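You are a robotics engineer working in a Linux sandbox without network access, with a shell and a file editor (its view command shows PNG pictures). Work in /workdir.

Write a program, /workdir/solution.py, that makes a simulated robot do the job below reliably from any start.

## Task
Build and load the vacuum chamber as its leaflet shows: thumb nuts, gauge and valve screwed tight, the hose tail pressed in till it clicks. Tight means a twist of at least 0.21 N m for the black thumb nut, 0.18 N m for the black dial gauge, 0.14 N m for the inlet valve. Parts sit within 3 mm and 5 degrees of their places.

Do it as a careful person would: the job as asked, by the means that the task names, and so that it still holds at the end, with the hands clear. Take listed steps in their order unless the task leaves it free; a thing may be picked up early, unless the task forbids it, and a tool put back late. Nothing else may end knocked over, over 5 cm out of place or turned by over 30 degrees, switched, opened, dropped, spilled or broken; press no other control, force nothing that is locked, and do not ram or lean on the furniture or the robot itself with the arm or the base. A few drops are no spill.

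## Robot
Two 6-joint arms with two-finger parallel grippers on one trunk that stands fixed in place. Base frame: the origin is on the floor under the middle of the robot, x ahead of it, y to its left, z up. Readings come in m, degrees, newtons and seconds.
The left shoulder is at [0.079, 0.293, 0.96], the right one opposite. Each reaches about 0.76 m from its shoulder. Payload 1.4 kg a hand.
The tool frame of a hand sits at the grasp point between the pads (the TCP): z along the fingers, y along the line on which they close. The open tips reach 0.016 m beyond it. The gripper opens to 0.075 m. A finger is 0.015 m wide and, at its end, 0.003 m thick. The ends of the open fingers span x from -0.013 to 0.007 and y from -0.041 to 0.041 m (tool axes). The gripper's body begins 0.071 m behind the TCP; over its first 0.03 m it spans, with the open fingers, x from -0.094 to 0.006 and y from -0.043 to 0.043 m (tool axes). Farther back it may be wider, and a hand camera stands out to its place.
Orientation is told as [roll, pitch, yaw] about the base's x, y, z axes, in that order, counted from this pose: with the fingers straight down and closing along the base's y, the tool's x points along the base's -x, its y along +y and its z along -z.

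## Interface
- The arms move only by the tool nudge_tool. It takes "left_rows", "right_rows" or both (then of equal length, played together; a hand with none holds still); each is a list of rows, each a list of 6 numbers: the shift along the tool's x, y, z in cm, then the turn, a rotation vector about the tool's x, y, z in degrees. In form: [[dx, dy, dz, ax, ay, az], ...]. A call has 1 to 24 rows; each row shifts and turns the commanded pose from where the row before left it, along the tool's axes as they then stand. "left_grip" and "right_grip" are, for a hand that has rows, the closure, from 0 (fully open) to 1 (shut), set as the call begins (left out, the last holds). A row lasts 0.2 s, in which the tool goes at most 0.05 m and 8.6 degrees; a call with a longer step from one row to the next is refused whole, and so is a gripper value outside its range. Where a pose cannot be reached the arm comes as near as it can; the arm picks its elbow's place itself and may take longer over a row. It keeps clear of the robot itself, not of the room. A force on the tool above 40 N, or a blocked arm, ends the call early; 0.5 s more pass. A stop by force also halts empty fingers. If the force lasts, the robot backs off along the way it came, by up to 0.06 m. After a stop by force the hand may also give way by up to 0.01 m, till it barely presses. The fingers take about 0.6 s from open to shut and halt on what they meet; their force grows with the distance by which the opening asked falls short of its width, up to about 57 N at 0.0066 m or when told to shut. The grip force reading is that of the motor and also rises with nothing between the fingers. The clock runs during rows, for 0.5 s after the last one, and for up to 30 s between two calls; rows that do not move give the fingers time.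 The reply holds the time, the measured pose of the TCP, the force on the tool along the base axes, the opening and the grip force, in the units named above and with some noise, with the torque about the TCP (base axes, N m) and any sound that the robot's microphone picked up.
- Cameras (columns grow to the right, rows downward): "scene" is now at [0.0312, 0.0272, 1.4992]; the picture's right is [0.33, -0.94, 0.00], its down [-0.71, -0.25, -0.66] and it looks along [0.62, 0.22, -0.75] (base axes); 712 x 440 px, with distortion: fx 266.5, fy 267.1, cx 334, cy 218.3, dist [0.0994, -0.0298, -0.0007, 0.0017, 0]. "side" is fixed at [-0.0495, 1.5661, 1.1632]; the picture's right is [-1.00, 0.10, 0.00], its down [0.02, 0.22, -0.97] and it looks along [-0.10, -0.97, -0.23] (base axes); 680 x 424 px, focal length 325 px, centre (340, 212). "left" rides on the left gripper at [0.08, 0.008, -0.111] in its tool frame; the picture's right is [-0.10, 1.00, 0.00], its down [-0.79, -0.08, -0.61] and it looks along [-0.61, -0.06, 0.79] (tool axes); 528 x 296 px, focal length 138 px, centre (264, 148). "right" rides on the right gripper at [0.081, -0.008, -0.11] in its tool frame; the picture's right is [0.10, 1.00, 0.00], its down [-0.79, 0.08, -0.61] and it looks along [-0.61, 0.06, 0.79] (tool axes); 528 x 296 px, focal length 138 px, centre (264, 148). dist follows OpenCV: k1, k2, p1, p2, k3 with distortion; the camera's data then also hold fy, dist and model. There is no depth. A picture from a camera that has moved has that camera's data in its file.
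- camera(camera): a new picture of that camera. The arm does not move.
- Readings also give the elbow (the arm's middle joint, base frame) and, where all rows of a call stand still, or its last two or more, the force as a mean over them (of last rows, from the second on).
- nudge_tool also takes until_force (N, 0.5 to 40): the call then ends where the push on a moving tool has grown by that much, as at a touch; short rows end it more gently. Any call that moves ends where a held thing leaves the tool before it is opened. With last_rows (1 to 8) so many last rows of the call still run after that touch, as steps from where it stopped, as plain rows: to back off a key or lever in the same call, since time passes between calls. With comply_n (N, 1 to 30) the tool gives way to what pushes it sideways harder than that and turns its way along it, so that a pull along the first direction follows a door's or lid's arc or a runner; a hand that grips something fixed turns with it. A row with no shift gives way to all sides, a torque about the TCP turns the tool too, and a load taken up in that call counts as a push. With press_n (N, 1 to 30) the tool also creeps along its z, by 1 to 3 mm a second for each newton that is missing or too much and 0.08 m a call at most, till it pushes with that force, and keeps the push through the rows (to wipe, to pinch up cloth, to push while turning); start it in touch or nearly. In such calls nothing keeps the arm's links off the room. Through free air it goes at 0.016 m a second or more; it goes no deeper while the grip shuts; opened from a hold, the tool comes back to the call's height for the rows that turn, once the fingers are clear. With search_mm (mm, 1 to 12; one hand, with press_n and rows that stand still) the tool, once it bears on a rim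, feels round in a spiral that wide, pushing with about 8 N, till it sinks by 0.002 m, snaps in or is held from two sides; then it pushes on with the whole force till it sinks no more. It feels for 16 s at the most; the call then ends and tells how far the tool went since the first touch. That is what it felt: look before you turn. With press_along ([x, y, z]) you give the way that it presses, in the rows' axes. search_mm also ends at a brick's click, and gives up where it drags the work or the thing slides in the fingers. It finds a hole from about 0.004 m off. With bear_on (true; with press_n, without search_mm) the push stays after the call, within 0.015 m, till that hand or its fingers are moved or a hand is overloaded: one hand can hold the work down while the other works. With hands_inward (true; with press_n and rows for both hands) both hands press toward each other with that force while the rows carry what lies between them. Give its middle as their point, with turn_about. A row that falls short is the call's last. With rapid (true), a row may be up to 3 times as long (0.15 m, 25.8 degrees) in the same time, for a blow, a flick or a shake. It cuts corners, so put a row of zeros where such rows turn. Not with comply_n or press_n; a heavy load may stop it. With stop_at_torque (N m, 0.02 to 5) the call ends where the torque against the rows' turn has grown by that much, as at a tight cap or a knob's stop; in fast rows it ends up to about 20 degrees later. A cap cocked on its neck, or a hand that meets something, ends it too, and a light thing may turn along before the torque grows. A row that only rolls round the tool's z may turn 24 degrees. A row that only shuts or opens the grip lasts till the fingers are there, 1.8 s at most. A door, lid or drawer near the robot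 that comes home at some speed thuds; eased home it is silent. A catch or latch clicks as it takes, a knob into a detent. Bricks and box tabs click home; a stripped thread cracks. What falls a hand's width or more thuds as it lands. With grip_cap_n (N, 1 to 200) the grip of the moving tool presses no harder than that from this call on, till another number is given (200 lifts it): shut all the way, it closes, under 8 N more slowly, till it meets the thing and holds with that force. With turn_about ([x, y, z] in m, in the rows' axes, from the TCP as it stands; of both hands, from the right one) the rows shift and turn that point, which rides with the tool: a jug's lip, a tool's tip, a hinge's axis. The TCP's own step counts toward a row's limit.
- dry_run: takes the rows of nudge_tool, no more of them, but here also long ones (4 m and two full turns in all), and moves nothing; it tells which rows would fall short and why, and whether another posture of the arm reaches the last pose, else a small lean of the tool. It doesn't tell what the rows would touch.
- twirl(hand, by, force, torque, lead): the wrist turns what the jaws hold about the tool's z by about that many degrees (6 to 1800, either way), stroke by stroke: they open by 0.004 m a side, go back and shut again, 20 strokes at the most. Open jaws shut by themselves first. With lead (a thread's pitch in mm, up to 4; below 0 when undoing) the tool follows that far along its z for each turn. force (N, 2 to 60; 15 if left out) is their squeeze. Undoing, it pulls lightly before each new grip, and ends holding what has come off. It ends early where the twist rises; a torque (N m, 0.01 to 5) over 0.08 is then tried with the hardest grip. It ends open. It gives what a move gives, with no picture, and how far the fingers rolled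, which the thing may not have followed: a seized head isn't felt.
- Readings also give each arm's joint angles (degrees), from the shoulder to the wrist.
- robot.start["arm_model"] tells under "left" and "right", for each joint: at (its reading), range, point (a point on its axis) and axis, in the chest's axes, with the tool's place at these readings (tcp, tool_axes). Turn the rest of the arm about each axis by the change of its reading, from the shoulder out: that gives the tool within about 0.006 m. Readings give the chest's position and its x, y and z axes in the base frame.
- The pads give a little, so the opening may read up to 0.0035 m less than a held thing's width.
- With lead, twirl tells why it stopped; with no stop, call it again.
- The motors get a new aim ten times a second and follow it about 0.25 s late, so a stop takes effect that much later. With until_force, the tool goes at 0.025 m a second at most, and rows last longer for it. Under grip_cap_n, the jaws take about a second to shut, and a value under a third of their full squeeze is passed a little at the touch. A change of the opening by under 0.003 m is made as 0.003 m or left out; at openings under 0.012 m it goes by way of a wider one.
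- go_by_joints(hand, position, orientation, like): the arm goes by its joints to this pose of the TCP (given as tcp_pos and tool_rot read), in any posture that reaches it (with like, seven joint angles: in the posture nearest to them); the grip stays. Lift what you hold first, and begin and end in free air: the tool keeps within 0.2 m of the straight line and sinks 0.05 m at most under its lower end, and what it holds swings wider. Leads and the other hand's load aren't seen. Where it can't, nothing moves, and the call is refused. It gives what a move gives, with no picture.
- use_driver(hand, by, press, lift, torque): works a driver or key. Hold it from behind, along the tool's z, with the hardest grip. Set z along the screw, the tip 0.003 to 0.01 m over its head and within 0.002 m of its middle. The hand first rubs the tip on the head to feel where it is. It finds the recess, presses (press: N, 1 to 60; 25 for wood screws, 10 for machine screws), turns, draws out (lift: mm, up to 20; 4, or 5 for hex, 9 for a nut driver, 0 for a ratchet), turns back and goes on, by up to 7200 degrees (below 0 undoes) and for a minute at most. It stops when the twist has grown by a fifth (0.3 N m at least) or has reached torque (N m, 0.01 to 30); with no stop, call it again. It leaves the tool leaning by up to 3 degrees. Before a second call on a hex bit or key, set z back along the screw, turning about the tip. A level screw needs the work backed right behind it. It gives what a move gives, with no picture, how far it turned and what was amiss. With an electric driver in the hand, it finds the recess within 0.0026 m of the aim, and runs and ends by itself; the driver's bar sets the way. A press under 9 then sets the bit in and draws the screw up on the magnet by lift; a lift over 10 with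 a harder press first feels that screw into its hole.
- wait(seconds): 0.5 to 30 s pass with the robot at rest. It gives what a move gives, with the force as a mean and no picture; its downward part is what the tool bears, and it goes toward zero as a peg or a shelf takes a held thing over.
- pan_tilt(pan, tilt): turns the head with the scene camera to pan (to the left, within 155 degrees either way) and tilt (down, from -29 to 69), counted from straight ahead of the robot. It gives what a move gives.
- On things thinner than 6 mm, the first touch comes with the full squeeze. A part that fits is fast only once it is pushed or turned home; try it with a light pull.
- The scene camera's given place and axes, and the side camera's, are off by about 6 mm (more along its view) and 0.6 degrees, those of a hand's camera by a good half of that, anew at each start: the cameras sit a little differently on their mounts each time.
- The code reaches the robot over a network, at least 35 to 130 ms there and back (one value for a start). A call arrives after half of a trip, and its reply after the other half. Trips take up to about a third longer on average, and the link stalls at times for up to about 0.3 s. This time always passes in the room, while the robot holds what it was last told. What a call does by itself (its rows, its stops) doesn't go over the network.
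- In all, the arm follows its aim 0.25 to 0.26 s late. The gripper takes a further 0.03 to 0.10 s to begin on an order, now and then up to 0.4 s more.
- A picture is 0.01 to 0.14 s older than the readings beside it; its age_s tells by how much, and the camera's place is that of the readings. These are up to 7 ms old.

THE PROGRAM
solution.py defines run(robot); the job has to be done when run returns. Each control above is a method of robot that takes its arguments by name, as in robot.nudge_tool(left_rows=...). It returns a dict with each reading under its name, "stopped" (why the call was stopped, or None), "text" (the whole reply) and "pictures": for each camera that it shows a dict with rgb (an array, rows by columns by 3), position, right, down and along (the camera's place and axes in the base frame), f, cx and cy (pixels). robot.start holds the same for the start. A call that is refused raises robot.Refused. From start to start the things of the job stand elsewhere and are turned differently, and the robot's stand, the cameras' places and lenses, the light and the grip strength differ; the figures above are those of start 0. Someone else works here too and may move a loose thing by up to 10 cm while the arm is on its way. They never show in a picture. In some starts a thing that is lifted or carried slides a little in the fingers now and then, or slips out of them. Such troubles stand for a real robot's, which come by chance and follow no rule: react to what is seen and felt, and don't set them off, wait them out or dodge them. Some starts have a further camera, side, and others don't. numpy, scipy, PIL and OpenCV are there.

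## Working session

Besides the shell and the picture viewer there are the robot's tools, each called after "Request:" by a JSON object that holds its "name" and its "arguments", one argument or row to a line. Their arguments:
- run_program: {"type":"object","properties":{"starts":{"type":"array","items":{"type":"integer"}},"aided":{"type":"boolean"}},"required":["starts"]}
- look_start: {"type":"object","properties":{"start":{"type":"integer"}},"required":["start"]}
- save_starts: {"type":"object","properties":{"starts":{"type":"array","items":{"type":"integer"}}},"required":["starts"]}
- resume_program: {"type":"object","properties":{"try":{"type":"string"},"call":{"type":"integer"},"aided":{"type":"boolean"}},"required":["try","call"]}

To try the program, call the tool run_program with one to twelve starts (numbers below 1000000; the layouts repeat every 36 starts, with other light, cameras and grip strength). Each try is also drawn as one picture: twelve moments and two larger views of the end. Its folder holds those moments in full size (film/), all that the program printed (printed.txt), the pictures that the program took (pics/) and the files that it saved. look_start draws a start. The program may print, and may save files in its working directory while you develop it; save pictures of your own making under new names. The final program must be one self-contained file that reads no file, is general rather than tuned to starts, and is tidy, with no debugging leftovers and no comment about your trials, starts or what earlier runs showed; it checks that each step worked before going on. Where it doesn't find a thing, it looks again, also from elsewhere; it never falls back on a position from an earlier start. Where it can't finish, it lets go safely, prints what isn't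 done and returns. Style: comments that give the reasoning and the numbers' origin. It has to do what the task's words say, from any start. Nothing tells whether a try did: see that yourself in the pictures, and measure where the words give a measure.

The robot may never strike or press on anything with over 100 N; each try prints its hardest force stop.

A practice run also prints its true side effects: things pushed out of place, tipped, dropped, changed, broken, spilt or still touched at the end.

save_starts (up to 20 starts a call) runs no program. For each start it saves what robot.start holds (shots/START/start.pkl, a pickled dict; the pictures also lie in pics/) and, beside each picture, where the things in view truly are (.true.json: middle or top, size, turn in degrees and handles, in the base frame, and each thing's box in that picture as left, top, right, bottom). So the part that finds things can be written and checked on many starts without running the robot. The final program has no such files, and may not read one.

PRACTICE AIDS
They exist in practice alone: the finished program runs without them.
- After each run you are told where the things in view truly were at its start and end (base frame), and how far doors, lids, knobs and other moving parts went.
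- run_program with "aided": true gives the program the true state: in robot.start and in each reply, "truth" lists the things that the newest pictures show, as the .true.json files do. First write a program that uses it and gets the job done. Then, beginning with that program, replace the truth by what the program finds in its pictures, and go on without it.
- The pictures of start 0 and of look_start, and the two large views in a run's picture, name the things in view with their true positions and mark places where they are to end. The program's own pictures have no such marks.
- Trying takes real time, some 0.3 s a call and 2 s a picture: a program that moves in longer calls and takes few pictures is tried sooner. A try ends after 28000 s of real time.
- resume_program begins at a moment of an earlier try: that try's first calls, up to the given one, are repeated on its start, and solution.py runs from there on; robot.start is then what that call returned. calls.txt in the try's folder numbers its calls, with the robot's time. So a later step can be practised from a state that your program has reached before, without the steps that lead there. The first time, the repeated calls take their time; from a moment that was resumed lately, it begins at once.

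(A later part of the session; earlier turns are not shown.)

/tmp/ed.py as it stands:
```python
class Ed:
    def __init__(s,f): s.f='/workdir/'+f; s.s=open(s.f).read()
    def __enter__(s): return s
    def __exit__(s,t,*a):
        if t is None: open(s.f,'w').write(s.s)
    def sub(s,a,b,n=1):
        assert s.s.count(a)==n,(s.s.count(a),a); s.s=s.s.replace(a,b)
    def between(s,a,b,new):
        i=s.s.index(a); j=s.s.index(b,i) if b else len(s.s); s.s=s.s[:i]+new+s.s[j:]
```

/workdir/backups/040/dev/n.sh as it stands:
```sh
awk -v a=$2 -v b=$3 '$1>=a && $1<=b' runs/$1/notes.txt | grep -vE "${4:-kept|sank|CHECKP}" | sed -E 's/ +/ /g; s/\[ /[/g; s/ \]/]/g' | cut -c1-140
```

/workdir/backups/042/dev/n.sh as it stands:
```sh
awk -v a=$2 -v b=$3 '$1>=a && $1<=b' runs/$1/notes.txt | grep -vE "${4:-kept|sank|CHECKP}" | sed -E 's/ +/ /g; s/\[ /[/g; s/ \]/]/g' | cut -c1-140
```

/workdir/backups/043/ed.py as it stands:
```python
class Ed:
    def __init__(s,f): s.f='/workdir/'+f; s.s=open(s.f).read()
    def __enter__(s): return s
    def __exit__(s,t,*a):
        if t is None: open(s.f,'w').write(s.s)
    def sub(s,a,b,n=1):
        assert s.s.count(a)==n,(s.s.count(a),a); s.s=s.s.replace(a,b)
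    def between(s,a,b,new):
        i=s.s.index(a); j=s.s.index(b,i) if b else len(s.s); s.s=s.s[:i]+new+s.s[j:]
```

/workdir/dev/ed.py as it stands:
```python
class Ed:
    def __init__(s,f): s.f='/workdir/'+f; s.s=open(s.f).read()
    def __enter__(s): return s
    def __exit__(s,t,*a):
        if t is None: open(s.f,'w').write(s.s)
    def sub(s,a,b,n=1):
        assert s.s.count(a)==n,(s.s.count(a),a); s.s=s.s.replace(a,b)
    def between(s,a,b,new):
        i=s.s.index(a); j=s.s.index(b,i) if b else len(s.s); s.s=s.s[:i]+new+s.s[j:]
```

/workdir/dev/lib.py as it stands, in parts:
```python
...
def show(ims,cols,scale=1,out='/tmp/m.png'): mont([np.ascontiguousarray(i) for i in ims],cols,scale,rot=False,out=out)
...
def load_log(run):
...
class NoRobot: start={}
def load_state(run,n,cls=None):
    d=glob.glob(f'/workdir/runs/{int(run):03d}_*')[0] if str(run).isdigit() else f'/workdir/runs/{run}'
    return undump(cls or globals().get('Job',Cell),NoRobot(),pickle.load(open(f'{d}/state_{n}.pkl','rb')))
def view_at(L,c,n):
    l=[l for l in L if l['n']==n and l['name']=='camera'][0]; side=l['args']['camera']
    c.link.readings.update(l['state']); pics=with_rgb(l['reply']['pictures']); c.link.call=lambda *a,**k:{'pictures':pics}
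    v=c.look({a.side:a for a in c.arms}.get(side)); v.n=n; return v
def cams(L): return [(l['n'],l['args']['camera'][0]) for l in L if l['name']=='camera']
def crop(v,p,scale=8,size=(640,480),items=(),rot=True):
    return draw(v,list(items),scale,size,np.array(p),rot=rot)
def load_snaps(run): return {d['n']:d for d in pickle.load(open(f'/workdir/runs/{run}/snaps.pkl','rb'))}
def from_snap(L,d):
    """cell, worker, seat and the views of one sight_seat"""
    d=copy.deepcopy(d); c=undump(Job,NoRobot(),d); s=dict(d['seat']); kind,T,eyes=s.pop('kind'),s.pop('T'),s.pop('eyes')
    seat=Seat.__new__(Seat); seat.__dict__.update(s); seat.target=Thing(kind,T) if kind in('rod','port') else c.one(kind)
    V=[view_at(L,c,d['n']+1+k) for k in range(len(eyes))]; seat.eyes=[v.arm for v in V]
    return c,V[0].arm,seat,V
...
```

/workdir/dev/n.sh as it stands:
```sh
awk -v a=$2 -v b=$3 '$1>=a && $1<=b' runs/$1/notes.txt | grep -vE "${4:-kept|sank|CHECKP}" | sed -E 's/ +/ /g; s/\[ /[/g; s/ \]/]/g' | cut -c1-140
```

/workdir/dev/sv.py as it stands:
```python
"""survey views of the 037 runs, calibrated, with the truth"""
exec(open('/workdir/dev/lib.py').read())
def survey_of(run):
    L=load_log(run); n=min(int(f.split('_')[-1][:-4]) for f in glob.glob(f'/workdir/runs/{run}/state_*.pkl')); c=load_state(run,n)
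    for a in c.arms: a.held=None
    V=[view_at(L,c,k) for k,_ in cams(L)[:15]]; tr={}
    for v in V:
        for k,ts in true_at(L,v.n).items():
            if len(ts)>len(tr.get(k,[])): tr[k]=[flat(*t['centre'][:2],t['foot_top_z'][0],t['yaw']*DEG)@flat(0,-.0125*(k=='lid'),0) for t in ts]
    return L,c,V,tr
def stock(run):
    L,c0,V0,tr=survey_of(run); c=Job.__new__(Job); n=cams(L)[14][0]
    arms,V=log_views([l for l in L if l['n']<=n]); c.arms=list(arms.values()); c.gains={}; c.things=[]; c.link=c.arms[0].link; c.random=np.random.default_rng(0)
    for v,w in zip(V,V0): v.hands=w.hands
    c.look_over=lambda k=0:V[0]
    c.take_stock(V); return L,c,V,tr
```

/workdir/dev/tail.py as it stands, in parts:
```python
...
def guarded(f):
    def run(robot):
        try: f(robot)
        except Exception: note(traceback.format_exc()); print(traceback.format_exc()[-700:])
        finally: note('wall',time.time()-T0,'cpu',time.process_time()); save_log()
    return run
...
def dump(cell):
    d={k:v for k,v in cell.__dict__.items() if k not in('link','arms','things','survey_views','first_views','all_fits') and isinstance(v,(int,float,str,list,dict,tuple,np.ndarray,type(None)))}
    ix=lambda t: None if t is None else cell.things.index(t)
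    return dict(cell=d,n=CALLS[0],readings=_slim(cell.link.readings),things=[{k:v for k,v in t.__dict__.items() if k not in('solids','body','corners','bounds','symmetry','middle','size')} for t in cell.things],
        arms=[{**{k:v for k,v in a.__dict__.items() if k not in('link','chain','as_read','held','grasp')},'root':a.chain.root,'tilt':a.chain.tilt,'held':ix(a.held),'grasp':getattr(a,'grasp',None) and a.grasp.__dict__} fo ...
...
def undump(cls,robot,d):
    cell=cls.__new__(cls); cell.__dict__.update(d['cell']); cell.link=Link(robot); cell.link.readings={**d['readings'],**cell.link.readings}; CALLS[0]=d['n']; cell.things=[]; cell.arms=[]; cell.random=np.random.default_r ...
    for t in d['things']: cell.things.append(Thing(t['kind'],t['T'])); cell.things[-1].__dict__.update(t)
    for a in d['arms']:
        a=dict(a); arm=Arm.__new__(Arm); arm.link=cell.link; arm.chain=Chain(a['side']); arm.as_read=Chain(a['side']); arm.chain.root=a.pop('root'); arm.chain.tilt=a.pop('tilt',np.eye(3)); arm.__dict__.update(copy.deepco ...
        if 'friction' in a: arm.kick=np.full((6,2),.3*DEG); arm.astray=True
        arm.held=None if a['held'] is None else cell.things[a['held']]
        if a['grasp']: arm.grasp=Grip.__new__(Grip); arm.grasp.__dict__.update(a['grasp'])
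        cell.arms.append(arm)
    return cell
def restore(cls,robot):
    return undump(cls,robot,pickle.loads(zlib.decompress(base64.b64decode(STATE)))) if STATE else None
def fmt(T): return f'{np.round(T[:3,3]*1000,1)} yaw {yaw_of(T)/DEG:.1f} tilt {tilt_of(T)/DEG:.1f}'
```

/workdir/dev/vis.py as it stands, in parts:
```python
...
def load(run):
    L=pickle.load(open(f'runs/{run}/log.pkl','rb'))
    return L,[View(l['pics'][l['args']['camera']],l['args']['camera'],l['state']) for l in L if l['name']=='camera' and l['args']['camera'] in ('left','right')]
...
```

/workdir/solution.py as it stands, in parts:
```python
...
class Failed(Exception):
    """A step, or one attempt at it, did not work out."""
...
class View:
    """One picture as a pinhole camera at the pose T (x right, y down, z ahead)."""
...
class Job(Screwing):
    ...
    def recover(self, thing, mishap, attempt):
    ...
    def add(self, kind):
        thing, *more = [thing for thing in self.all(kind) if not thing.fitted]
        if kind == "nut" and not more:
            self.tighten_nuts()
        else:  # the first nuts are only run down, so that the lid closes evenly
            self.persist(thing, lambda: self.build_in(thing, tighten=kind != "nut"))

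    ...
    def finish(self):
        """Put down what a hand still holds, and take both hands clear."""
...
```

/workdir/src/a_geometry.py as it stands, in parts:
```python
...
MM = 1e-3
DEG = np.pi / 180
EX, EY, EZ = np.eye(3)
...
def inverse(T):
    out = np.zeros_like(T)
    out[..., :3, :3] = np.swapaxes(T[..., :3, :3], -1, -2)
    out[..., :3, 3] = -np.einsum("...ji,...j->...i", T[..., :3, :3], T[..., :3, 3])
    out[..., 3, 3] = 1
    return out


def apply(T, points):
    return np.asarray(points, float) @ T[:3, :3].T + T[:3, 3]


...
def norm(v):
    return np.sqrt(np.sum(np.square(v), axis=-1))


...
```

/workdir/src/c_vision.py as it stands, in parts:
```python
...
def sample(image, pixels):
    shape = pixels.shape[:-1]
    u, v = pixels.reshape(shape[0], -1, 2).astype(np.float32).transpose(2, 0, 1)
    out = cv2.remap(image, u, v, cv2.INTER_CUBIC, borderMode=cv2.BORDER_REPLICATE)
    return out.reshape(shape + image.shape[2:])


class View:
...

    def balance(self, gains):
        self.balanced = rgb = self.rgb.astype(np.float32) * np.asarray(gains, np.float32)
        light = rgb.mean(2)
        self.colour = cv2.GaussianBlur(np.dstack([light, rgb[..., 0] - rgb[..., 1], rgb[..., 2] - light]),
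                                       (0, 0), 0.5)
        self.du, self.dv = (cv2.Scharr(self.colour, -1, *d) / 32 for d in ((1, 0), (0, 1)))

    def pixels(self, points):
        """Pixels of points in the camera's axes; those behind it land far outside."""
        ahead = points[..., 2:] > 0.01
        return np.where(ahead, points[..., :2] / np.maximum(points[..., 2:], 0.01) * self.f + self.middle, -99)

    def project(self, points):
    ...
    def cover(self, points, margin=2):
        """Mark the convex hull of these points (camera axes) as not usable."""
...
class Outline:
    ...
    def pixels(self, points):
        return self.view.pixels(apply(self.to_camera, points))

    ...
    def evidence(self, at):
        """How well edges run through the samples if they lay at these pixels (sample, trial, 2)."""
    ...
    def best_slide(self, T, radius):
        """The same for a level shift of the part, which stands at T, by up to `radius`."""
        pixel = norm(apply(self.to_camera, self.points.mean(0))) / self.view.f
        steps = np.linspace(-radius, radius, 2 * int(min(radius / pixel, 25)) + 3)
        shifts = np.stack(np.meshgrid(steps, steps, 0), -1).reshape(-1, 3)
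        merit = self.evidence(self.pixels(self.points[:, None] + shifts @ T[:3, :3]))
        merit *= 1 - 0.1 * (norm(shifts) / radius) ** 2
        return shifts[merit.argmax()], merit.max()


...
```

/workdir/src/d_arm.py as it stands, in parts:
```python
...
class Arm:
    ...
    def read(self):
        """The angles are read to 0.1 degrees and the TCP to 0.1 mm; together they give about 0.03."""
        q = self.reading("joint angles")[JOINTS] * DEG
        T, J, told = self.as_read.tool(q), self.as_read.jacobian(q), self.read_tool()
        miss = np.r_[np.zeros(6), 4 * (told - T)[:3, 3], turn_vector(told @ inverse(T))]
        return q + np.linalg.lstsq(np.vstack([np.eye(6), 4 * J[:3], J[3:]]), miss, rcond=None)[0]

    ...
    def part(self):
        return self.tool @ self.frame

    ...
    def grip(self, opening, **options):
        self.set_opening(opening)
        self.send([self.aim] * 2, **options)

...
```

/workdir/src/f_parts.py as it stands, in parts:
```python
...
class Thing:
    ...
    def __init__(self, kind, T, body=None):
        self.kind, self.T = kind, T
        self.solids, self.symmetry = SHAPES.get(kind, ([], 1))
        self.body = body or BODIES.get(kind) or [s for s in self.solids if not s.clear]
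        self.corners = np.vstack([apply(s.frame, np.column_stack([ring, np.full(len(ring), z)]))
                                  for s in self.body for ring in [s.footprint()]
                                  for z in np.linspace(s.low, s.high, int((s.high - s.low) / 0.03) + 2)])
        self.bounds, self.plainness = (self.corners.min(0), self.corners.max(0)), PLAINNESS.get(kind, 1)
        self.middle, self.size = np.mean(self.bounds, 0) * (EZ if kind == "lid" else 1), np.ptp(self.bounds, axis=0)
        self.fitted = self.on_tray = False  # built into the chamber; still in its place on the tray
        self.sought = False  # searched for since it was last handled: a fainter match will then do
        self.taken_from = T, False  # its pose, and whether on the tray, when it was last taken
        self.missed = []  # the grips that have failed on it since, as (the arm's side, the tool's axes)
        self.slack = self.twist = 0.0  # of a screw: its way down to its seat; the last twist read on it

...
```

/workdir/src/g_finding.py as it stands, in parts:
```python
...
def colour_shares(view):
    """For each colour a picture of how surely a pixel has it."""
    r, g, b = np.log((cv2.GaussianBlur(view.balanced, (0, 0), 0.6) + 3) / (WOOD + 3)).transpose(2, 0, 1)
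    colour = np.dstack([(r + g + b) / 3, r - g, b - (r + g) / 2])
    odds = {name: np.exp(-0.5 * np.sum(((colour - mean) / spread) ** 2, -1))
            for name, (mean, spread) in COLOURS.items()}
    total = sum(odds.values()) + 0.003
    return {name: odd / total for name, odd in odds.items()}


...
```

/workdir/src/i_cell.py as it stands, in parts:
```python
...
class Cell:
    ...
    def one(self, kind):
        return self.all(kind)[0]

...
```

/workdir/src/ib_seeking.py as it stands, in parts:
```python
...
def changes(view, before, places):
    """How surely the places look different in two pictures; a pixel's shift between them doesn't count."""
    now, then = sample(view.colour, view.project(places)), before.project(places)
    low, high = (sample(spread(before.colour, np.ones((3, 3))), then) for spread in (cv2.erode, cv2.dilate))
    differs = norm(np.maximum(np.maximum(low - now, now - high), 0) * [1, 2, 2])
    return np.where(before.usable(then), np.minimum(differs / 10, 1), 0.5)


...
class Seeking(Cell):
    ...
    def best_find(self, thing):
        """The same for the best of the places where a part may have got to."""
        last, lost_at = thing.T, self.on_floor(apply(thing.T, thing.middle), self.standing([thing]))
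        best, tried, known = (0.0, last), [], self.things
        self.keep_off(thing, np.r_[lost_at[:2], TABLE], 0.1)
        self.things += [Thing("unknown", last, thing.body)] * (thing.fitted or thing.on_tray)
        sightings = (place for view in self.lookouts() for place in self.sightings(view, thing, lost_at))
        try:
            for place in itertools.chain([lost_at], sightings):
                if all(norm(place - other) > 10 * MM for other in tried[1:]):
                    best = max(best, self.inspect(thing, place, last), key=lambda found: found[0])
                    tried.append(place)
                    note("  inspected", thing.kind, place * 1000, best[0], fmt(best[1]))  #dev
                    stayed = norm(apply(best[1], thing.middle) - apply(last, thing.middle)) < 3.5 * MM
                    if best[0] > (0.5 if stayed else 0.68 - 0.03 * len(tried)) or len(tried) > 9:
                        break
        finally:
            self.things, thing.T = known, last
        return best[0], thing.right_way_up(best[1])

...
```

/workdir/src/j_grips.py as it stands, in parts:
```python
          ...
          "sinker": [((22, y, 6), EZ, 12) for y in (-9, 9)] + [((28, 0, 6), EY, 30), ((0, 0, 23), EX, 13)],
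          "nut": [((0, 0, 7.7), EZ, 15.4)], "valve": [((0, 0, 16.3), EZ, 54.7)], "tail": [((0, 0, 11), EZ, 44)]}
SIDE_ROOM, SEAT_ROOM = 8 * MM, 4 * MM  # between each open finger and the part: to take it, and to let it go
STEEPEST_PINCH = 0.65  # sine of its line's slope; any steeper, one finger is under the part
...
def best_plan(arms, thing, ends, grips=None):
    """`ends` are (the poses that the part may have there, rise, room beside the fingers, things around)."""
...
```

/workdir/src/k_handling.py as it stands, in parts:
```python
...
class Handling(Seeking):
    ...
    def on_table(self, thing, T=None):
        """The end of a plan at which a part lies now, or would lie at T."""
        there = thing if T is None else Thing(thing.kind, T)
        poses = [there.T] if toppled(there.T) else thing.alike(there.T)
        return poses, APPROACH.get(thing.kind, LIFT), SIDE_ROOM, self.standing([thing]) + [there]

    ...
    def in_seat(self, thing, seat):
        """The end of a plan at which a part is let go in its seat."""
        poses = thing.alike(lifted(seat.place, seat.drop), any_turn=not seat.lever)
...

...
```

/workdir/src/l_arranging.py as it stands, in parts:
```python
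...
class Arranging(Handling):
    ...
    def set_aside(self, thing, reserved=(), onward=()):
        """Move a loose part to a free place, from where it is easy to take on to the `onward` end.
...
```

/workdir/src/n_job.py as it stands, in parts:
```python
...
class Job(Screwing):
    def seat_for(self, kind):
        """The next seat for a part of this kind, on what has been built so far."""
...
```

```bash
cd /workdir && cat > /tmp/e1.py <<'EOF'
exec(open('dev/ed.py').read())
with Ed('src/c_vision.py') as e:
    e.between('    def balance(self, gains):','    def pixels(self, points):\n        """Pixels','''    def balance(self, gains):
        self.gains = np.asarray(gains, np.float32)
        colour = self.colour()
        self.du, self.dv = (cv2.Scharr(colour, -1, *d) / 32 for d in ((1, 0), (0, 1)))

    def colour(self):
        """The balanced picture as brightness, redness and blueness."""
        rgb = self.rgb * self.gains
        light = rgb.mean(2)
        return cv2.GaussianBlur(np.dstack([light, rgb[..., 0] - rgb[..., 1], rgb[..., 2] - light]), (0, 0), 0.5)

''')
    e.sub('''        merit = self.evidence(self.pixels(self.points[:, None] + shifts @ T[:3, :3]))
''','''        merit = np.hstack([self.evidence(self.pixels(self.points[:, None] + some @ T[:3, :3]))
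                           for some in np.array_split(shifts, 8)])
''')
with Ed('src/g_finding.py') as e:
    e.sub('view.balanced','view.rgb * view.gains')
    e.sub('return {name: odd / total for','return {name: np.float32(odd / total) for')
with Ed('src/ib_seeking.py') as e:
    e.sub('sample(view.colour, ','sample(view.colour(), ')
    e.sub('spread(before.colour, ','spread(before.colour(), ')
    e.sub('''        best, tried, known = (0.0, last), [], self.things
''','''        best, tried, known = (0.0, last), [], self.things
        for view, gone in itertools.product(self.first_views, known):
            if norm((gone.T - gone.first_T)[:3, 3]) > 20 * MM:  # the first pictures don't tell what it hid
                view.cover(apply(inverse(view.T) @ gone.first_T, gone.corners), 3)
''')
with Ed('src/f_parts.py') as e:
    e.sub('self.kind, self.T = kind, T\n','self.kind, self.T, self.first_T = kind, T, T\n')
with Ed('src/j_grips.py') as e:
    e.sub('''"nut": [((0, 0, 7.7), EZ, 15.4)], "valve": [((0, 0, 16.3), EZ, 54.7)], "tail": [((0, 0, 11), EZ, 44)]}''','''"nut": [((0, 0, 7.7), EZ, 15.4)], "valve": [((0, 0, 16.3), EZ, 54.7)],
          "tail": [((0, 0, 11), EZ, 44), ((0, 0, 4.8), EX, 14.8)]}''')
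EOF
python /tmp/e1.py; grep -n "balanced\|\.colour\b" src/*.py dev/*.py | cut -c1-140; bash dev/n.sh 043_start84 1020 1400 "stops so|jogged|sank|anchor|watch|sightings" | cut -c1-190 | head -70
```

```text
src/c_vision.py:38:        colour = self.colour()
src/c_vision.py:42:        """The balanced picture as brightness, redness and blueness."""
src/g_finding.py:5:# Every camera is balanced so that the table's wood has one colour. The others are given
src/ib_seeking.py:22:    now, then = sample(view.colour(), view.project(places)), before.project(places)
src/ib_seeking.py:23:    low, high = (sample(spread(before.colour(), np.ones((3, 3))), then) for spread in (cv2.erode, cv2.dilate))
1022 sight tail [-0.65 0.15 0.] 0.00 0.84 0.75
1024 sight tail [-0.29 -0.06 -0.01] 0.00 0.89 0.73
1026 at grasp [-0.65 0.07 -0.32] [-0.04 0.42 0.28]
1027 opening 8.80 58.3
1030 held [-0.56 -0.2 0.7] [-0.07 0.25 0.] 0.85 0.75 0.42 8.80
1030 CHECKPOINT took tail wall 3971 clock 2115.40
1032 ~ stopped in row 7 (right hand): the held thing left the tool; the commanded pose is now the measured one
1032 FAILED the right arm was stopped: stopped in row 7 (right hand): the held thing left the tool; the commanded pose is now the measured o
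1032 CHECKPOINT failed tail wall 3979 clock 2122.90
1042 inspected tail [512.49 -78.16 758.83] 0.17 [539.9 -91. 765.2] yaw -151.1 tilt 89.8
1051 inspected tail [523. -93. 758.83] 0.40 [530.6 -97.9 768.3] yaw 51.7 tilt 110.2
1055 inspected tail [511. -33. 758.83] 0.40 [530.6 -97.9 768.3] yaw 51.7 tilt 110.2
1060 inspected tail [691. -117. 751.5] 0.43 [702.5 -105.9 747.9] yaw -44.4 tilt 106.4
1069 inspected tail [478. -108. 758.83] 0.43 [702.5 -105.9 747.9] yaw -44.4 tilt 106.4
1074 inspected tail [487. -69. 758.83] 0.43 [702.5 -105.9 747.9] yaw -44.4 tilt 106.4
1080 inspected tail [469. -165. 758.83] 0.43 [702.5 -105.9 747.9] yaw -44.4 tilt 106.4
1090 inspected tail [541. 18. 740.] 0.43 [702.5 -105.9 747.9] yaw -44.4 tilt 106.4
1095 inspected tail [481. 81. 877.05] 0.43 [702.5 -105.9 747.9] yaw -44.4 tilt 106.4
1095 PLAN tail right 0.90 36.00 8.00
1098 sight tail [8.91 -3.07 -0.11] 5.15 0.20 0.77
1098 FAILED the tail is not where it was
1098 CHECKPOINT failed tail wall 4137 clock 2321.00
1109 inspected tail [512.49 -78.16 758.83] 0.46 [536.3 -83.5 764.3] yaw -133.0 tilt 89.7
1118 inspected tail [523. -93. 758.83] 0.54 [532.2 -97. 766.7] yaw 19.3 tilt 108.9
1123 inspected tail [511. -30. 758.83] 0.54 [532.2 -97. 766.7] yaw 19.3 tilt 108.9
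1129 inspected tail [553. -78. 740.] 0.54 [532.2 -97. 766.7] yaw 19.3 tilt 108.9
1139 inspected tail [580. 69. 740.] 0.54 [532.2 -97. 766.7] yaw 19.3 tilt 108.9
1139 DRAW tail right 2.35 [20. -34.64 0.] [24.19 41.05 103.95 -4.19 89.63 0.34]
1146 touch [3.43 2.58 -1.13]
1147 drawn [12.24 -38.28 -13.25]
1154 inspected tail [560.66 -125.67 740.] 0.17 [550.8 -103.8 744.] yaw 79.4 tilt 107.8
1163 inspected tail [517. -102. 758.83] 0.56 [527.5 -98.7 766.9] yaw 0.6 tilt 106.5
1167 inspected tail [688. -120. 751.5] 0.56 [527.5 -98.7 766.9] yaw 0.6 tilt 106.5
1172 inspected tail [511. -36. 758.83] 0.56 [527.5 -98.7 766.9] yaw 0.6 tilt 106.5
1172 FAILED no free place for the tail
1172 CHECKPOINT failed tail wall 4316 clock 2537.10
1180 inspected tail [538.03 -99.68 758.83] 0.66 [527.8 -98.4 767.] yaw -0.9 tilt 106.2
1180 ASIDE tail left 19.21 45.26 42.00 [527.8 -98.4 767.] yaw -0.9 tilt 106.2 [477.6 299.5 748.] yaw -60.0 tilt 97.0
1185 sight tail [-1.21 -1.3 1.56] 4.04 0.90 0.80
1187 sight tail [-3.12 0.21 2.76] 2.72 0.99 0.84
1193 at grasp [-3.35 2.63 0.38] [0.6 -0.08 -2.26]
1194 opening 15.00 57.8
1194 FAILED the fingers closed to 15.0 mm on the tail
1194 CHECKPOINT failed tail wall 4357 clock 2595.20
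1205 inspected tail [534.06 -99.44 758.83] 0.76 [529.8 -98.1 766.9] yaw -6.5 tilt 109.4
1205 DRAW tail right 2.29 [20. -34.64 0.] [26.58 51.2 77.82 31.82 90.77 -41.3]
1209 touch [-0.49 -0.32 -4.56]
1210 drawn [10.48 -40.66 -14.94]
1217 inspected tail [560.12 -133.41 740.] 0.10 [552.2 -97. 747.2] yaw -92.4 tilt 90.1
1226 inspected tail [517. -102. 758.83] 0.53 [529.1 -100.7 767.8] yaw -6.3 tilt 110.1
1231 inspected tail [688. -123. 751.5] 0.53 [529.1 -100.7 767.8] yaw -6.3 tilt 110.1
1237 inspected tail [685. -162. 751.5] 0.53 [529.1 -100.7 767.8] yaw -6.3 tilt 110.1
1247 inspected tail [520. -78. 758.83] 0.53 [529.1 -100.7 767.8] yaw -6.3 tilt 110.1
1253 inspected tail [523. -117. 758.83] 0.59 [528.7 -99.6 767.9] yaw 2.4 tilt 109.9
1253 DRAW tail right 2.20 [20. -34.64 0.] [26.61 50.79 78.34 31.7 90.77 -41.29]
1258 touch [-1.44 -0.21 -1.64]
1259 drawn [9.7 -45.41 -14.23]
1267 inspected tail [559.08 -134.38 740.] 0.35 [526.5 -137. 775.] yaw -125.7 tilt 28.7
1277 inspected tail [517. -108. 758.83] 0.35 [526.5 -137. 775.] yaw -125.7 tilt 28.7
1282 inspected tail [688. -120. 751.5] 0.46 [692. -145. 759.6] yaw 91.6 tilt 89.9
1288 inspected tail [511. -36. 758.83] 0.46 [692. -145. 759.6] yaw 91.6 tilt 89.9
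1298 inspected tail [538. -153. 758.83] 0.46 [692. -145. 759.6] yaw 91.6 tilt 89.9
1304 inspected tail [484. -279. 758.83] 0.46 [692. -145. 759.6] yaw 91.6 tilt 89.9
1309 inspected tail [544. -78. 758.83] 0.46 [692. -145. 759.6] yaw 91.6 tilt 89.9
1316 inspected tail [706. -45. 740.] 0.46 [692. -145. 759.6] yaw 91.6 tilt 89.9
1316 ASIDE tail right 5.25 27.11 42.00 [692. -145. 759.6] yaw 91.6 tilt 89.9 [638.5 30.5 746.8] yaw 120.0 tilt 90.0
1318 sight tail [-12.26 3.99 0.13] 0.55 0.38 0.87
1320 sight tail [2.99 -0.38 -0.17] 1.26 0.48 1.00
1325 at grasp [1.24 0.04 0.03] [-0.25 -1.26 -1.73]
1326 opening 0.00 44.4
```

```bash
cd /workdir && grep -n "first_T" src/*.py | cut -c1-150; grep -n "14.8)\]}" src/j_grips.py; ls runs/043_start84/state_* | tail -8; cat > /tmp/t1.py <<'EOF'
exec(open('/workdir/dev/lib.py').read())
import time
c=load_state('043_start84',1194); t=c.one('tail'); print(fmt(t.T), [a.held for a in c.arms])
c.take=lambda *a:None; c.put_down=lambda *a:None; c.locate=lambda *a:None
c.draw_out=lambda t:print('draw out')
seat=c.seat_for('tail')
print('axis',t.T[:3,2])
for arms in ([c.arms[0]],[c.arms[1]]):
    p=best_plan(arms,t,[c.on_table(t)]); print('here',arms[0].side,p.cost,p.arm and (p.grip.lean/DEG,p.grip.width))
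    p=best_plan(arms,t,[c.on_table(t),c.in_seat(t,seat)]); print('direct',p.cost,p.arm and (p.grip.lean/DEG,p.grip.width))
t0=time.time()
try: c.set_aside(t,onward=[c.in_seat(t,seat)])
except Failed as f: print(f)
print(time.time()-t0)
EOF
python /tmp/t1.py
```

```text
src/f_parts.py:125:        self.kind, self.T, self.first_T = kind, T, T
src/ib_seeking.py:165:            if norm((gone.T - gone.first_T)[:3, 3]) > 20 * MM:  # the first pictures don't tell what it hid
src/ib_seeking.py:166:                view.cover(apply(inverse(view.T) @ gone.first_T, gone.corners), 3)
38:          "tail": [((0, 0, 11), EZ, 44), ((0, 0, 4.8), EX, 14.8)]}
runs/043_start84/state_873.pkl
runs/043_start84/state_883.pkl
runs/043_start84/state_886.pkl
runs/043_start84/state_911.pkl
runs/043_start84/state_959.pkl
runs/043_start84/state_964.pkl
runs/043_start84/state_98.pkl
runs/043_start84/state_981.pkl
[523.5 -99.5 767. ] yaw 5.8 tilt 106.2 [None, None]
axis [ 0.96  0.   -0.28]
here left 7.2601308767069055 (np.float64(36.0), 0.0148)
direct inf None
here right 3.1746237170974805 (np.float64(18.0), 0.0148)
direct inf None
ASIDE tail right 3.89 28.68 30.00 [523.5 -99.5 767. ] yaw 5.8 tilt 106.2 [397.6 240.5 748. ] yaw 60.0 tilt 97.0
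11.03712511062622
```

```bash
cd /workdir && cat dev/t11.py; echo ------; cat dev/t12.py; echo -----; cat build.py; ls runs/043_start84 | grep -v state_; sed -n 1030,1034p runs/043_start84/calls.txt | cut -c1-150
```

```text
_run=run; _recover=Job.recover; MISHAPS=[0]
def _rec(self,*a,**k):
    MISHAPS[0]+=1
    if MISHAPS[0]>6 or self.link.readings.get('clock',0)>1900: self.finish(); raise RuntimeError('dev limit')
    return _recover(self,*a,**k)
Job.recover=_rec
ORDER[:]=["black gasket","cradle"]+["blank"]*3+["sinker","tube","red gasket","lid","washer","nut","ring","ring","valve","gauge","tail"]
Job.screw=lambda *a,**k:0
Job.press_home=lambda *a,**k:0
def _t(robot):
    _run(robot); LOG.append(dict(name='camera',n=CALLS[0]+1,args=dict(camera='scene'),reply=_slim(robot.camera(camera='scene')),wall=time.time()-T0))
run=guarded(_t)
------
def _t(robot):
    job=Job(robot); job.survey()
    for kind in ("red gasket","lid","black gasket"):
        t=job.one(kind)
        try: job.draw_out(t)
        except Failed as f: note('FAILED',f)
    t=max(job.all("nut"),key=lambda t:t.T[0,3])
    try: job.draw_out(t)
    except Failed as f: note('FAILED',f)
    t=job.one("red gasket")
    job.persist(t,lambda: job.set_aside(t))
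    job.finish()
run=guarded(_t)
-----
"""python build.py [final | dev] [extra.py] [--state file.pkl]"""
import sys, glob, re, base64, zlib
args=sys.argv[1:]; final='final' in args
text=''.join(open(f).read() for f in sorted(glob.glob('/workdir/src/*.py')))
if final:
    text=''.join(l for l in text.splitlines(True) if not l.rstrip().endswith('#dev'))
else:
    text+='\n'+open('/workdir/dev/tail.py').read()
    if '--state' in args:
        text+='\nSTATE=%r\n'%base64.b64encode(zlib.compress(open(args[args.index('--state')+1],'rb').read()))
    for a in args:
        if a.endswith('.py'): text+='\n'+open(a).read()
compile(text,'solution.py','exec'); open('/workdir/solution.py','w').write(text); print(len(text.splitlines()),'lines')
calls.txt
film
film.png
log.pkl
notes.txt
pics
printed.txt
snaps.pkl
solution.py
1030 2115.4 s camera
1031 2120.7 s nudge_tool
1032 2122.9 s nudge_tool
1033 2123.7 s nudge_tool
1034 2124.5 s go_by_joints
```

```bash
cd /workdir && cat > dev/mkstate.py <<'EOF'
"""python dev/mkstate.py RUN n -> /tmp/state.pkl with the first views (jpeg)"""
exec(open('/workdir/dev/sv.py').read())
note=lambda *a:None
run,n=sys.argv[1],int(sys.argv[2]); L,c,V,tr=stock(run)
d=pickle.load(open(f'/workdir/runs/{run}/state_{n}.pkl','rb'))
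for t,t0 in zip(d['things'],c.things): assert t['kind']==t0.kind; t['first_T']=t0.T
d['first']=[dict(f=v.f,middle=v.middle,K=v.K,T=v.T,gains=v.gains,rgb=cv2.imencode('.jpg',v.rgb,[cv2.IMWRITE_JPEG_QUALITY,93])[1],free=cv2.imencode('.png',v.free)[1]) for v in V]
pickle.dump(d,open('/tmp/state.pkl','wb'))
EOF
python - <<'EOF'
exec(open('/workdir/dev/ed.py').read())
with Ed('/workdir/dev/tail.py') as e:
    e.sub("        cell.arms.append(arm)\n","""        cell.arms.append(arm)
    cell.first_views=[]
    for f in d.get('first',[]):
        v=View.__new__(View); v.__dict__.update(f,arm=None,shares=None,hands=[],rgb=cv2.imdecode(f['rgb'],1),free=cv2.imdecode(f['free'],0)); v.balance(v.gains); cell.first_views.append(v)
""")
EOF
python dev/mkstate.py 043_start84 1030; ls -la /tmp/state.pkl
cat > dev/t13.py <<'EOF'
_recover=Job.recover; MISHAPS=[0]
def _rec(self,*a,**k):
    MISHAPS[0]+=1
    if MISHAPS[0]>6: self.finish(); raise RuntimeError('dev limit')
    return _recover(self,*a,**k)
Job.recover=_rec
def _t(robot):
    job=restore(Job,robot); t=job.one("tail")
    job.recover(t,Failed("slip"),1)
    job.add("tail"); job.finish(); print("done")
run=guarded(_t)
EOF
python dev/mkstate.py 043_start84 1032; python build.py dev/t13.py --state /tmp/state.pkl; ls -la solution.py
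```

```text
-rw-r--r-- 1 agent agent 746435 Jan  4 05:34 /tmp/state.pkl
3317 lines
-rw-r--r-- 1 agent agent 1144769 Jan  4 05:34 solution.pyTraceback (most recent call last):
  File "<stdin>", line 2, in <module>
  File "<string>", line 2, in __init__
FileNotFoundError: [Errno 2] No such file or directory: '/workdir//workdir/dev/tail.py'
```

```bash
cd /workdir && python - <<'EOF'
exec(open('/workdir/dev/ed.py').read())
with Ed('dev/tail.py') as e:
    e.sub("        cell.arms.append(arm)\n","""        cell.arms.append(arm)
    cell.first_views=[]
    for f in d.get('first',[]):
        v=View.__new__(View); v.__dict__.update(f,arm=None,shares=None,hands=[],rgb=cv2.imdecode(f['rgb'],1),free=cv2.imdecode(f['free'],0)); v.balance(v.gains); cell.first_views.append(v)
""")
EOF
python build.py dev/t13.py --state /tmp/state.pkl; python -c "
import solution as s,pickle
class R: start={}
j=s.restore(s.Job,R()); print(len(j.first_views),j.one('tail').first_T[:3,3])"
```

```text
3320 lines
15 [ 0.52 -0.15  0.76]
```

Request:
{"name": "resume_program", "arguments": {
  "try": "043_start84",
  "call": 1032,
  "aided": true
}}

```text
start 84: the program ran to its end; ended at 3083 s after 669 calls; force stops 0; side effects: none; picture: runs/044_start84/film.png
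truly, at the start (base frame, m): chamber base middle [0.53, 0.134, 0.82], turned -88.0 degrees; flat black gasket middle [0.475, 0.49, 0.754], turned -83.0 degrees; red rim gasket middle [0.689, 0.491, 0.745], turned 0.0 degrees; clear chamber tube middle [0.63, 0.336, 0.795], turned 171.0 degrees; white blank cradle middle [0.402, 0.363, 0.75], turned 91.0 degrees; steel sinker weight middle [0.471, 0.316, 0.752], turned -110.0 degrees; chamber lid middle [0.68, -0.143, 0.76], turned -88.0 degrees; maple pen blank middle [0.525, -0.193, 0.785], turned -86.0 degrees; maple pen blank middle [0.529, -0.238, 0.785], turned -86.0 degrees; maple pen blank middle [0.532, -0.283, 0.785], turned -86.0 degrees; wide steel washer middle [0.448, -0.049, 0.767], turned -86.0 degrees; wide steel washer middle [0.452, -0.105, 0.767], turned -86.0 degrees; wide steel washer middle [0.457, -0.161, 0.767], turned -86.0 degrees; blue sealing ring middle [0.461, -0.216, 0.767], turned -86.0 degrees; blue sealing ring middle [0.465, -0.272, 0.767], turned -86.0 degrees; black thumb nut middle [0.695, 0.153, 0.747], turned 164.0 degrees
truly, at the end (base frame, m): chamber base middle [0.462, 0.093, 0.82], turned -87.0 degrees; flat black gasket middle [0.463, 0.094, 0.755], turned -144.0 degrees; red rim gasket middle [0.461, 0.093, 0.866], turned -57.0 degrees; clear chamber tube middle [0.461, 0.093, 0.812], turned 135.0 degrees; white blank cradle middle [0.461, 0.092, 0.763], turned -87.0 degrees; steel sinker weight middle [0.461, 0.092, 0.842], turned 94.0 degrees; chamber lid middle [0.474, 0.094, 0.879], turned -86.0 degrees; maple pen blank middle [0.459, 0.116, 0.797], turned 3.0 degrees; maple pen blank middle [0.461, 0.093, 0.797], turned 3.0 degrees; maple pen blank middle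 [0.462, 0.069, 0.797], turned 3.0 degrees; blue sealing ring middle [0.46, 0.125, 0.886], turned -67.0 degrees; black thumb nut middle [0.535, 0.097, 0.886], turned 90.0 degrees; black thumb nut middle [0.411, 0.147, 0.886], turned -38.0 degrees; black thumb nut middle [0.417, 0.034, 0.886], turned -24.0 degrees; black dial gauge middle [0.46, 0.125, 0.917], turned -140.0 degrees; inlet valve middle [0.459, 0.059, 0.905], turned -66.0 degrees
e "solution.py", line 3275, in run
    try: f(robot)
         ~^^^^^^^
  File "solution.py", line 3319, in _t
    job.add("tail"); job.finish(); print("done")
    ~~~~~~~^^^^^^^^
  File "solution.py", line 3220, in add
    self.persist(thing, lambda: self.build_in(thing, tighten=kind != "nut"))
    ~~~~~~~~~~~~^^^^^^^^^^^^^^^^^^^^^^^^^^^^^^^^^^^^^^^^^^^^^^^^^^^^^^^^^^^^
  File "solution.py", line 3079, in persist
    self.recover(thing, mishap, attempt)
    ~~~~~~~~~~~~^^^^^^^^^^^^^^^^^^^^^^^^
  File "solution.py", line 3313, in _rec
    if MISHAPS[0]>6: self.finish(); raise RuntimeError('dev limit')
                                    ^^^^^^^^^^^^^^^^^^^^^^^^^^^^^^^
RuntimeError: dev limit
```

```bash
cd /workdir; bash dev/n.sh 044_start84 1020 1800 "stops so|jogged|sank|anchor|watch|sightings|CHECK" | cut -c1-170 | awk '{k=$2; if(k=="inspected"){last=$0; n++} else {if(n){print last, "(x" n ")"; n=0}; print}}' | head -90
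```

```text
1076 inspected tail [493. -90. 758.83] 0.51 [540.1 -90.6 764.8] yaw -151.4 tilt 90.5 (x6)
1076 PLAN tail right 3.81 47.00 8.00
1078 sight tail [1.49 -0.31 0.54] -1.63 0.74 0.75
1080 sight tail [-0.58 0.13 0.86] 1.57 0.80 0.75
1081 at grasp [-0.32 0.14 -0.46] [0.04 -0.09 -1.43]
1082 opening 7.70 58.4
1084 held [0.32 -0.51 1.28] [-0.17 4.59 0.24] 0.98 0.37 0.12 7.70
1088 target [0.04 0.01 -0.] 0.21 0.07
1088 held [-0.01 -0.09 -0.02] [0.13 -0.24 0.05] 0.96 0.96 0.11 7.70
1091 target [0.6 0.78 -0.62] 0.49 0.29
1091 held [0.03 0.09 0.31] [0.36 0.01 -0.01] 0.69 0.59 0.39 7.70
1091 miss [1.07 1.47] 0.02 askew 0.54 above 11.19
1098 target [0.63 0.89 -0.41] 0.48 0.30
1098 held [0.47 -0.28 0.13] [1.32 -3.21 0.1] 0.72 0.47 0.39 7.70
1098 miss [0.49 -1.17] 0.04 askew 3.00 above 9.97
1105 target [0.63 0.77 -0.39] 0.45 0.30
1105 held [0.17 -0.17 -0.51] [-0.67 -1.6 0.03] 0.66 0.62 0.43 7.70
1105 miss [-0.15 -1.36] 0.04 askew 1.36 above 9.39
1116 target [0.72 0.86 -0.44] 0.52 0.29
1116 held [-0.31 -0.11 -0.45] [-0.45 2.12 0.07] 0.78 0.52 0.38 7.70
1116 miss [-1.33 0.19] 0.01 askew 1.47 above 10.03
1123 target [0.59 0.9 -0.43] 0.43 0.30
1123 held [0.17 -0.53 -0.2] [0.85 -2.61 0.14] 0.73 0.59 0.40 7.70
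1123 miss [-1.1 -0.61] 0.01 askew 1.34 above 9.95
1131 target [0.55 1.16 -0.62] 0.50 0.29
1131 held [-1.77 1.12 -0.92] [-0.31 -0.12 -0.38] 0.56 0.51 0.42 7.70
1131 miss [-2.85 0.77] 0.00 askew 1.61 above 8.80
1139 target [0.57 0.94 -0.53] 0.48 0.29
1139 held [1.82 -0.32 0.71] [-1.03 4.24 0.2] 0.68 0.47 0.37 7.70
1139 miss [-0.7 -1.17] -0.05 askew 6.21 above 10.08
1144 FAILED the tail does not come to rest over its seat
1149 target [0.05 0.03 -0.] 0.29 0.09
1149 held [-1.51 2.51 1.03] [-1.44 -1.14 -0.92] 0.75 0.77 0.18 7.70
1152 target [0.66 0.96 -0.58] 0.49 0.29
1152 held [0.89 1.32 -0.08] [-2.62 6.8 -0.49] 0.68 0.65 0.40 7.70
1152 miss [-0.4 1.3] -0.06 askew 7.37 above 12.22
1157 target [0.79 0.25 -0.03] 0.32 0.32
1157 held [-1.13 -0.11 1.33] [2.54 -7.88 0.35] 0.72 0.46 0.37 7.70
1157 miss [2.87 0.09] 0.08 askew 7.88 above 9.24
1165 target [0.58 0.87 -0.4] 0.47 0.30
1165 held [0.04 -0.37 -0.34] [0.42 1.83 0.16] 0.71 0.39 0.38 7.70
1165 miss [0.23 0.54] -0.01 askew 2.40 above 9.33
1171 target [0.59 0.73 -0.34] 0.41 0.30
1171 held [-1.05 0.69 -0.1] [-1.01 -2.31 -0.24] 0.72 0.75 0.37 7.70
1171 miss [-0.04 0.02] -0.02 askew 3.10 above 9.56
1179 target [0.56 0.7 -0.33] 0.46 0.31
1179 held [-1.72 0.61 -0.69] [-0.33 -4.12 -0.24] 0.63 0.64 0.38 7.70
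1179 miss [0.5 0.18] 0.01 askew 0.97 above 10.10
1185 target [0.69 1.08 -0.48] 0.42 0.29
1185 held [-1.69 0.97 -0.82] [-0.72 -3.79 -0.35] 0.67 0.71 0.38 7.70
1185 miss [0.16 -0.13] -0.01 askew 2.09 above 9.93
1191 target [0.63 0.78 -0.37] 0.50 0.30
1191 held [0.29 0.7 -0.32] [1.24 -0.49 -0.24] 0.67 0.29 0.38 7.70
1191 miss [-0.72 -0.49] -0.01 askew 3.35 above 9.22
1197 FAILED the tail does not come to rest over its seat
1202 target [0. 0. 0.] 0.00 0.00
1202 held [0.38 -0.86 -0.2] [-1.92 1.11 0.23] 0.89 0.65 0.11 7.70
1205 target [0.64 1. -0.49] 0.36 0.30
1205 held [1.21 -0.01 -0.21] [-1.94 4.71 -0.06] 0.78 0.73 0.41 7.70
1205 miss [0.46 0.37] -0.02 askew 4.91 above 11.92
1214 target [0.64 0.9 -0.43] 0.35 0.30
1214 held [-0.92 0.96 -0.17] [1.37 -3.27 -0.25] 0.75 0.37 0.37 7.70
1214 miss [-0.66 1.1] 0.02 askew 3.32 above 8.04
1221 target [0.55 0.86 -0.3] 0.44 0.30
1221 held [1.39 -1.97 0.47] [-2.09 0.12 0.64] 0.86 0.59 0.38 7.70
1221 miss [0.99 -2.1] 0.02 askew 2.46 above 5.77
1230 under 3.16 at [-0.74 0.88 0.] [0.68 1.83]
1235 target [0.58 0.97 -0.51] 0.36 0.30
1235 held [-0.12 0.18 0.16] [1.97 -1.36 0.02] 0.85 0.58 0.37 7.70
1235 miss [0.33 -1.36] 0.01 askew 0.71 above 5.90
1242 under 3.15 at [0.22 0.47 -0.] [1.04 1.17]
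1245 target [0.68 0.94 -0.52] 0.46 0.26
1245 held [0.29 0.9 0.29] [0.98 -1.31 -0.28] 0.71 0.34 0.36 7.70
1245 miss [-0.72 -0.81] 0.01 askew 1.57 above 3.41
1252 under 2.97 at [0.37 0.22 0.] [0.68 0.07]
1255 target [0.66 0.9 -0.42] 0.45 0.30
1255 held [-0.1 -0.38 0.27] [0.13 -0.17 0.13] 0.81 0.83 0.36 7.70
1255 miss [-0.56 -0.8] 0.01 askew 1.70 above 5.98
1262 under 2.93 at [-0.45 -0.1 0.] [0.73 -0.34]
1266 target [0.57 1.1 -0.51] 0.50 0.28
1266 held [-0. -0.34 0.11] [0.45 0.17 0.13] 0.75 0.72 0.36 7.70
1266 miss [-0.32 -1.14] 0.00 askew 2.58 above 4.37
1271 target [0.55 1.09 -0.48] 0.49 0.23
1271 held [-0.14 -0.07 0.07] [-0.78 0.64 0.05] 0.84 0.58 0.37 7.70
1271 miss [0.31 0.04] 0.00 askew 1.79 above 0.90
1278 under 2.91 at [0.02 -0.51 -0.] [0.39 -0.61]
1283 target [0.57 0.98 -0.47] 0.38 0.30
1283 held [-0.09 0.57 -0.22] [0.26 -1.42 -0.22] 0.76 0.67 0.36 7.70
1283 miss [-1.28 0.39] 0.03 askew 0.89 above 9.77
1289 target [0.55 0.85 -0.42] 0.52 0.26
```

```bash
cd /workdir && tail -1 runs/044_start84/notes.txt; ls -la --time-style=full-iso runs/044_start84 | awk '{print $7,$9}' | cut -c1-8,19- | sort | sed -n '1,6p;$p'; rm -f /tmp/m.png; cat > /tmp/t2.py <<'EOF'
exec(open('/workdir/dev/lib.py').read())
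run='044_start84'; L=load_log(run); c=undump(Job,NoRobot(),pickle.load(open('/tmp/state.pkl','rb')))
for a in c.arms: a.held=None
print([x for x in cams(L) if x[0]<1100])
ims=[]
for n,s in cams(L):
    if s!='s' and (n<1052 or 1075<n<1081):
        v=view_at(L,c,n); ims.append(crop(v,[.538,-.088,.765],8,(400,320)))
S=load_snaps(run)
for k in sorted(S)[1:3]:
    cc,arm,seat,V=from_snap(L,S[k])
    for v in V: ims.append(crop(v,arm.part[:3,3],8,(400,320),[(arm.held.solids,arm.part)]))
show(ims,4)
EOF
python /tmp/t2.py; bash dev/n.sh 044_start84 1020 1078 "stops so|jogged|sank|anchor|CHECK" | cut -c1-190
```

```text
1701 wall 6738.45 cpu 92.82
 
00:00:00 calls.txt
00:00:00 film.png
05:35:19 ..
05:35:19 solution.py
06:39:21 state_1084.pkl
07:28:25 film
[(1039, 'r'), (1042, 'r'), (1045, 's'), (1048, 'r'), (1050, 'r'), (1052, 'r'), (1055, 'r'), (1058, 'r'), (1061, 'r'), (1064, 'l'), (1068, 'r'), (1070, 'r'), (1073, 'r'), (1076, 'r'), (1078, 'r'), (1080, 'r'), (1084, 'r'), (1088, 'r'), (1090, 'r'), (1091, 'l'), (1097, 'r'), (1098, 'l')]
1037 watch 5.34 False [2.88 -98.55 95.48]
1039 watch 4.94 False [-42.48 51.28 123.43]
1042 inspected tail [512.17 -77.38 758.83] 0.51 [540.1 -90.6 764.8] yaw -151.4 tilt 90.5
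1045 sightings [(np.float64(-0.15), array([505., -24., 759.])), (np.float64(-0.1), array([517., -90., 759.])), (np.float64(-0.09), array([44
1045 watch 5.21 False [-6.35 -107.24 92.36]
1048 watch 3.80 False [-103.39 -25.1 112.58]
1050 inspected tail [505. -24. 758.83] 0.51 [540.1 -90.6 764.8] yaw -151.4 tilt 90.5
1050 watch 4.85 False [-23.05 -99.92 114.24]
1052 watch 5.54 False [21.24 85.35 95.1]
1055 inspected tail [517. -90. 758.83] 0.51 [540.1 -90.6 764.8] yaw -151.4 tilt 90.5
1055 watch 4.74 False [-35.59 -111.3 102.01]
1058 watch 4.44 False [-80.21 64.81 125.58]
1061 inspected tail [448. -24. 758.83] 0.51 [540.1 -90.6 764.8] yaw -151.4 tilt 90.5
1061 watch 3.64 False [-43.44 149.92 153.48]
1064 sightings [(np.float64(-0.18), array([496., -51., 759.])), (np.float64(-0.14), array([493., -90., 759.])), (np.float64(-0.1), array([64
1066 watch 4.75 False [-1.37 -105.88 120.64]
1068 watch 3.78 False [-114.58 19.64 136.1]
1070 inspected tail [496. -51. 758.83] 0.51 [540.1 -90.6 764.8] yaw -151.4 tilt 90.5
1070 watch 4.82 False [14. -87.39 129.2]
1073 watch 5.07 False [-83.92 37.94 95.55]
1076 inspected tail [493. -90. 758.83] 0.51 [540.1 -90.6 764.8] yaw -151.4 tilt 90.5
1076 PLAN tail right 3.81 47.00 8.00
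1078 sight tail [1.49 -0.31 0.54] -1.63 0.74 0.75
```

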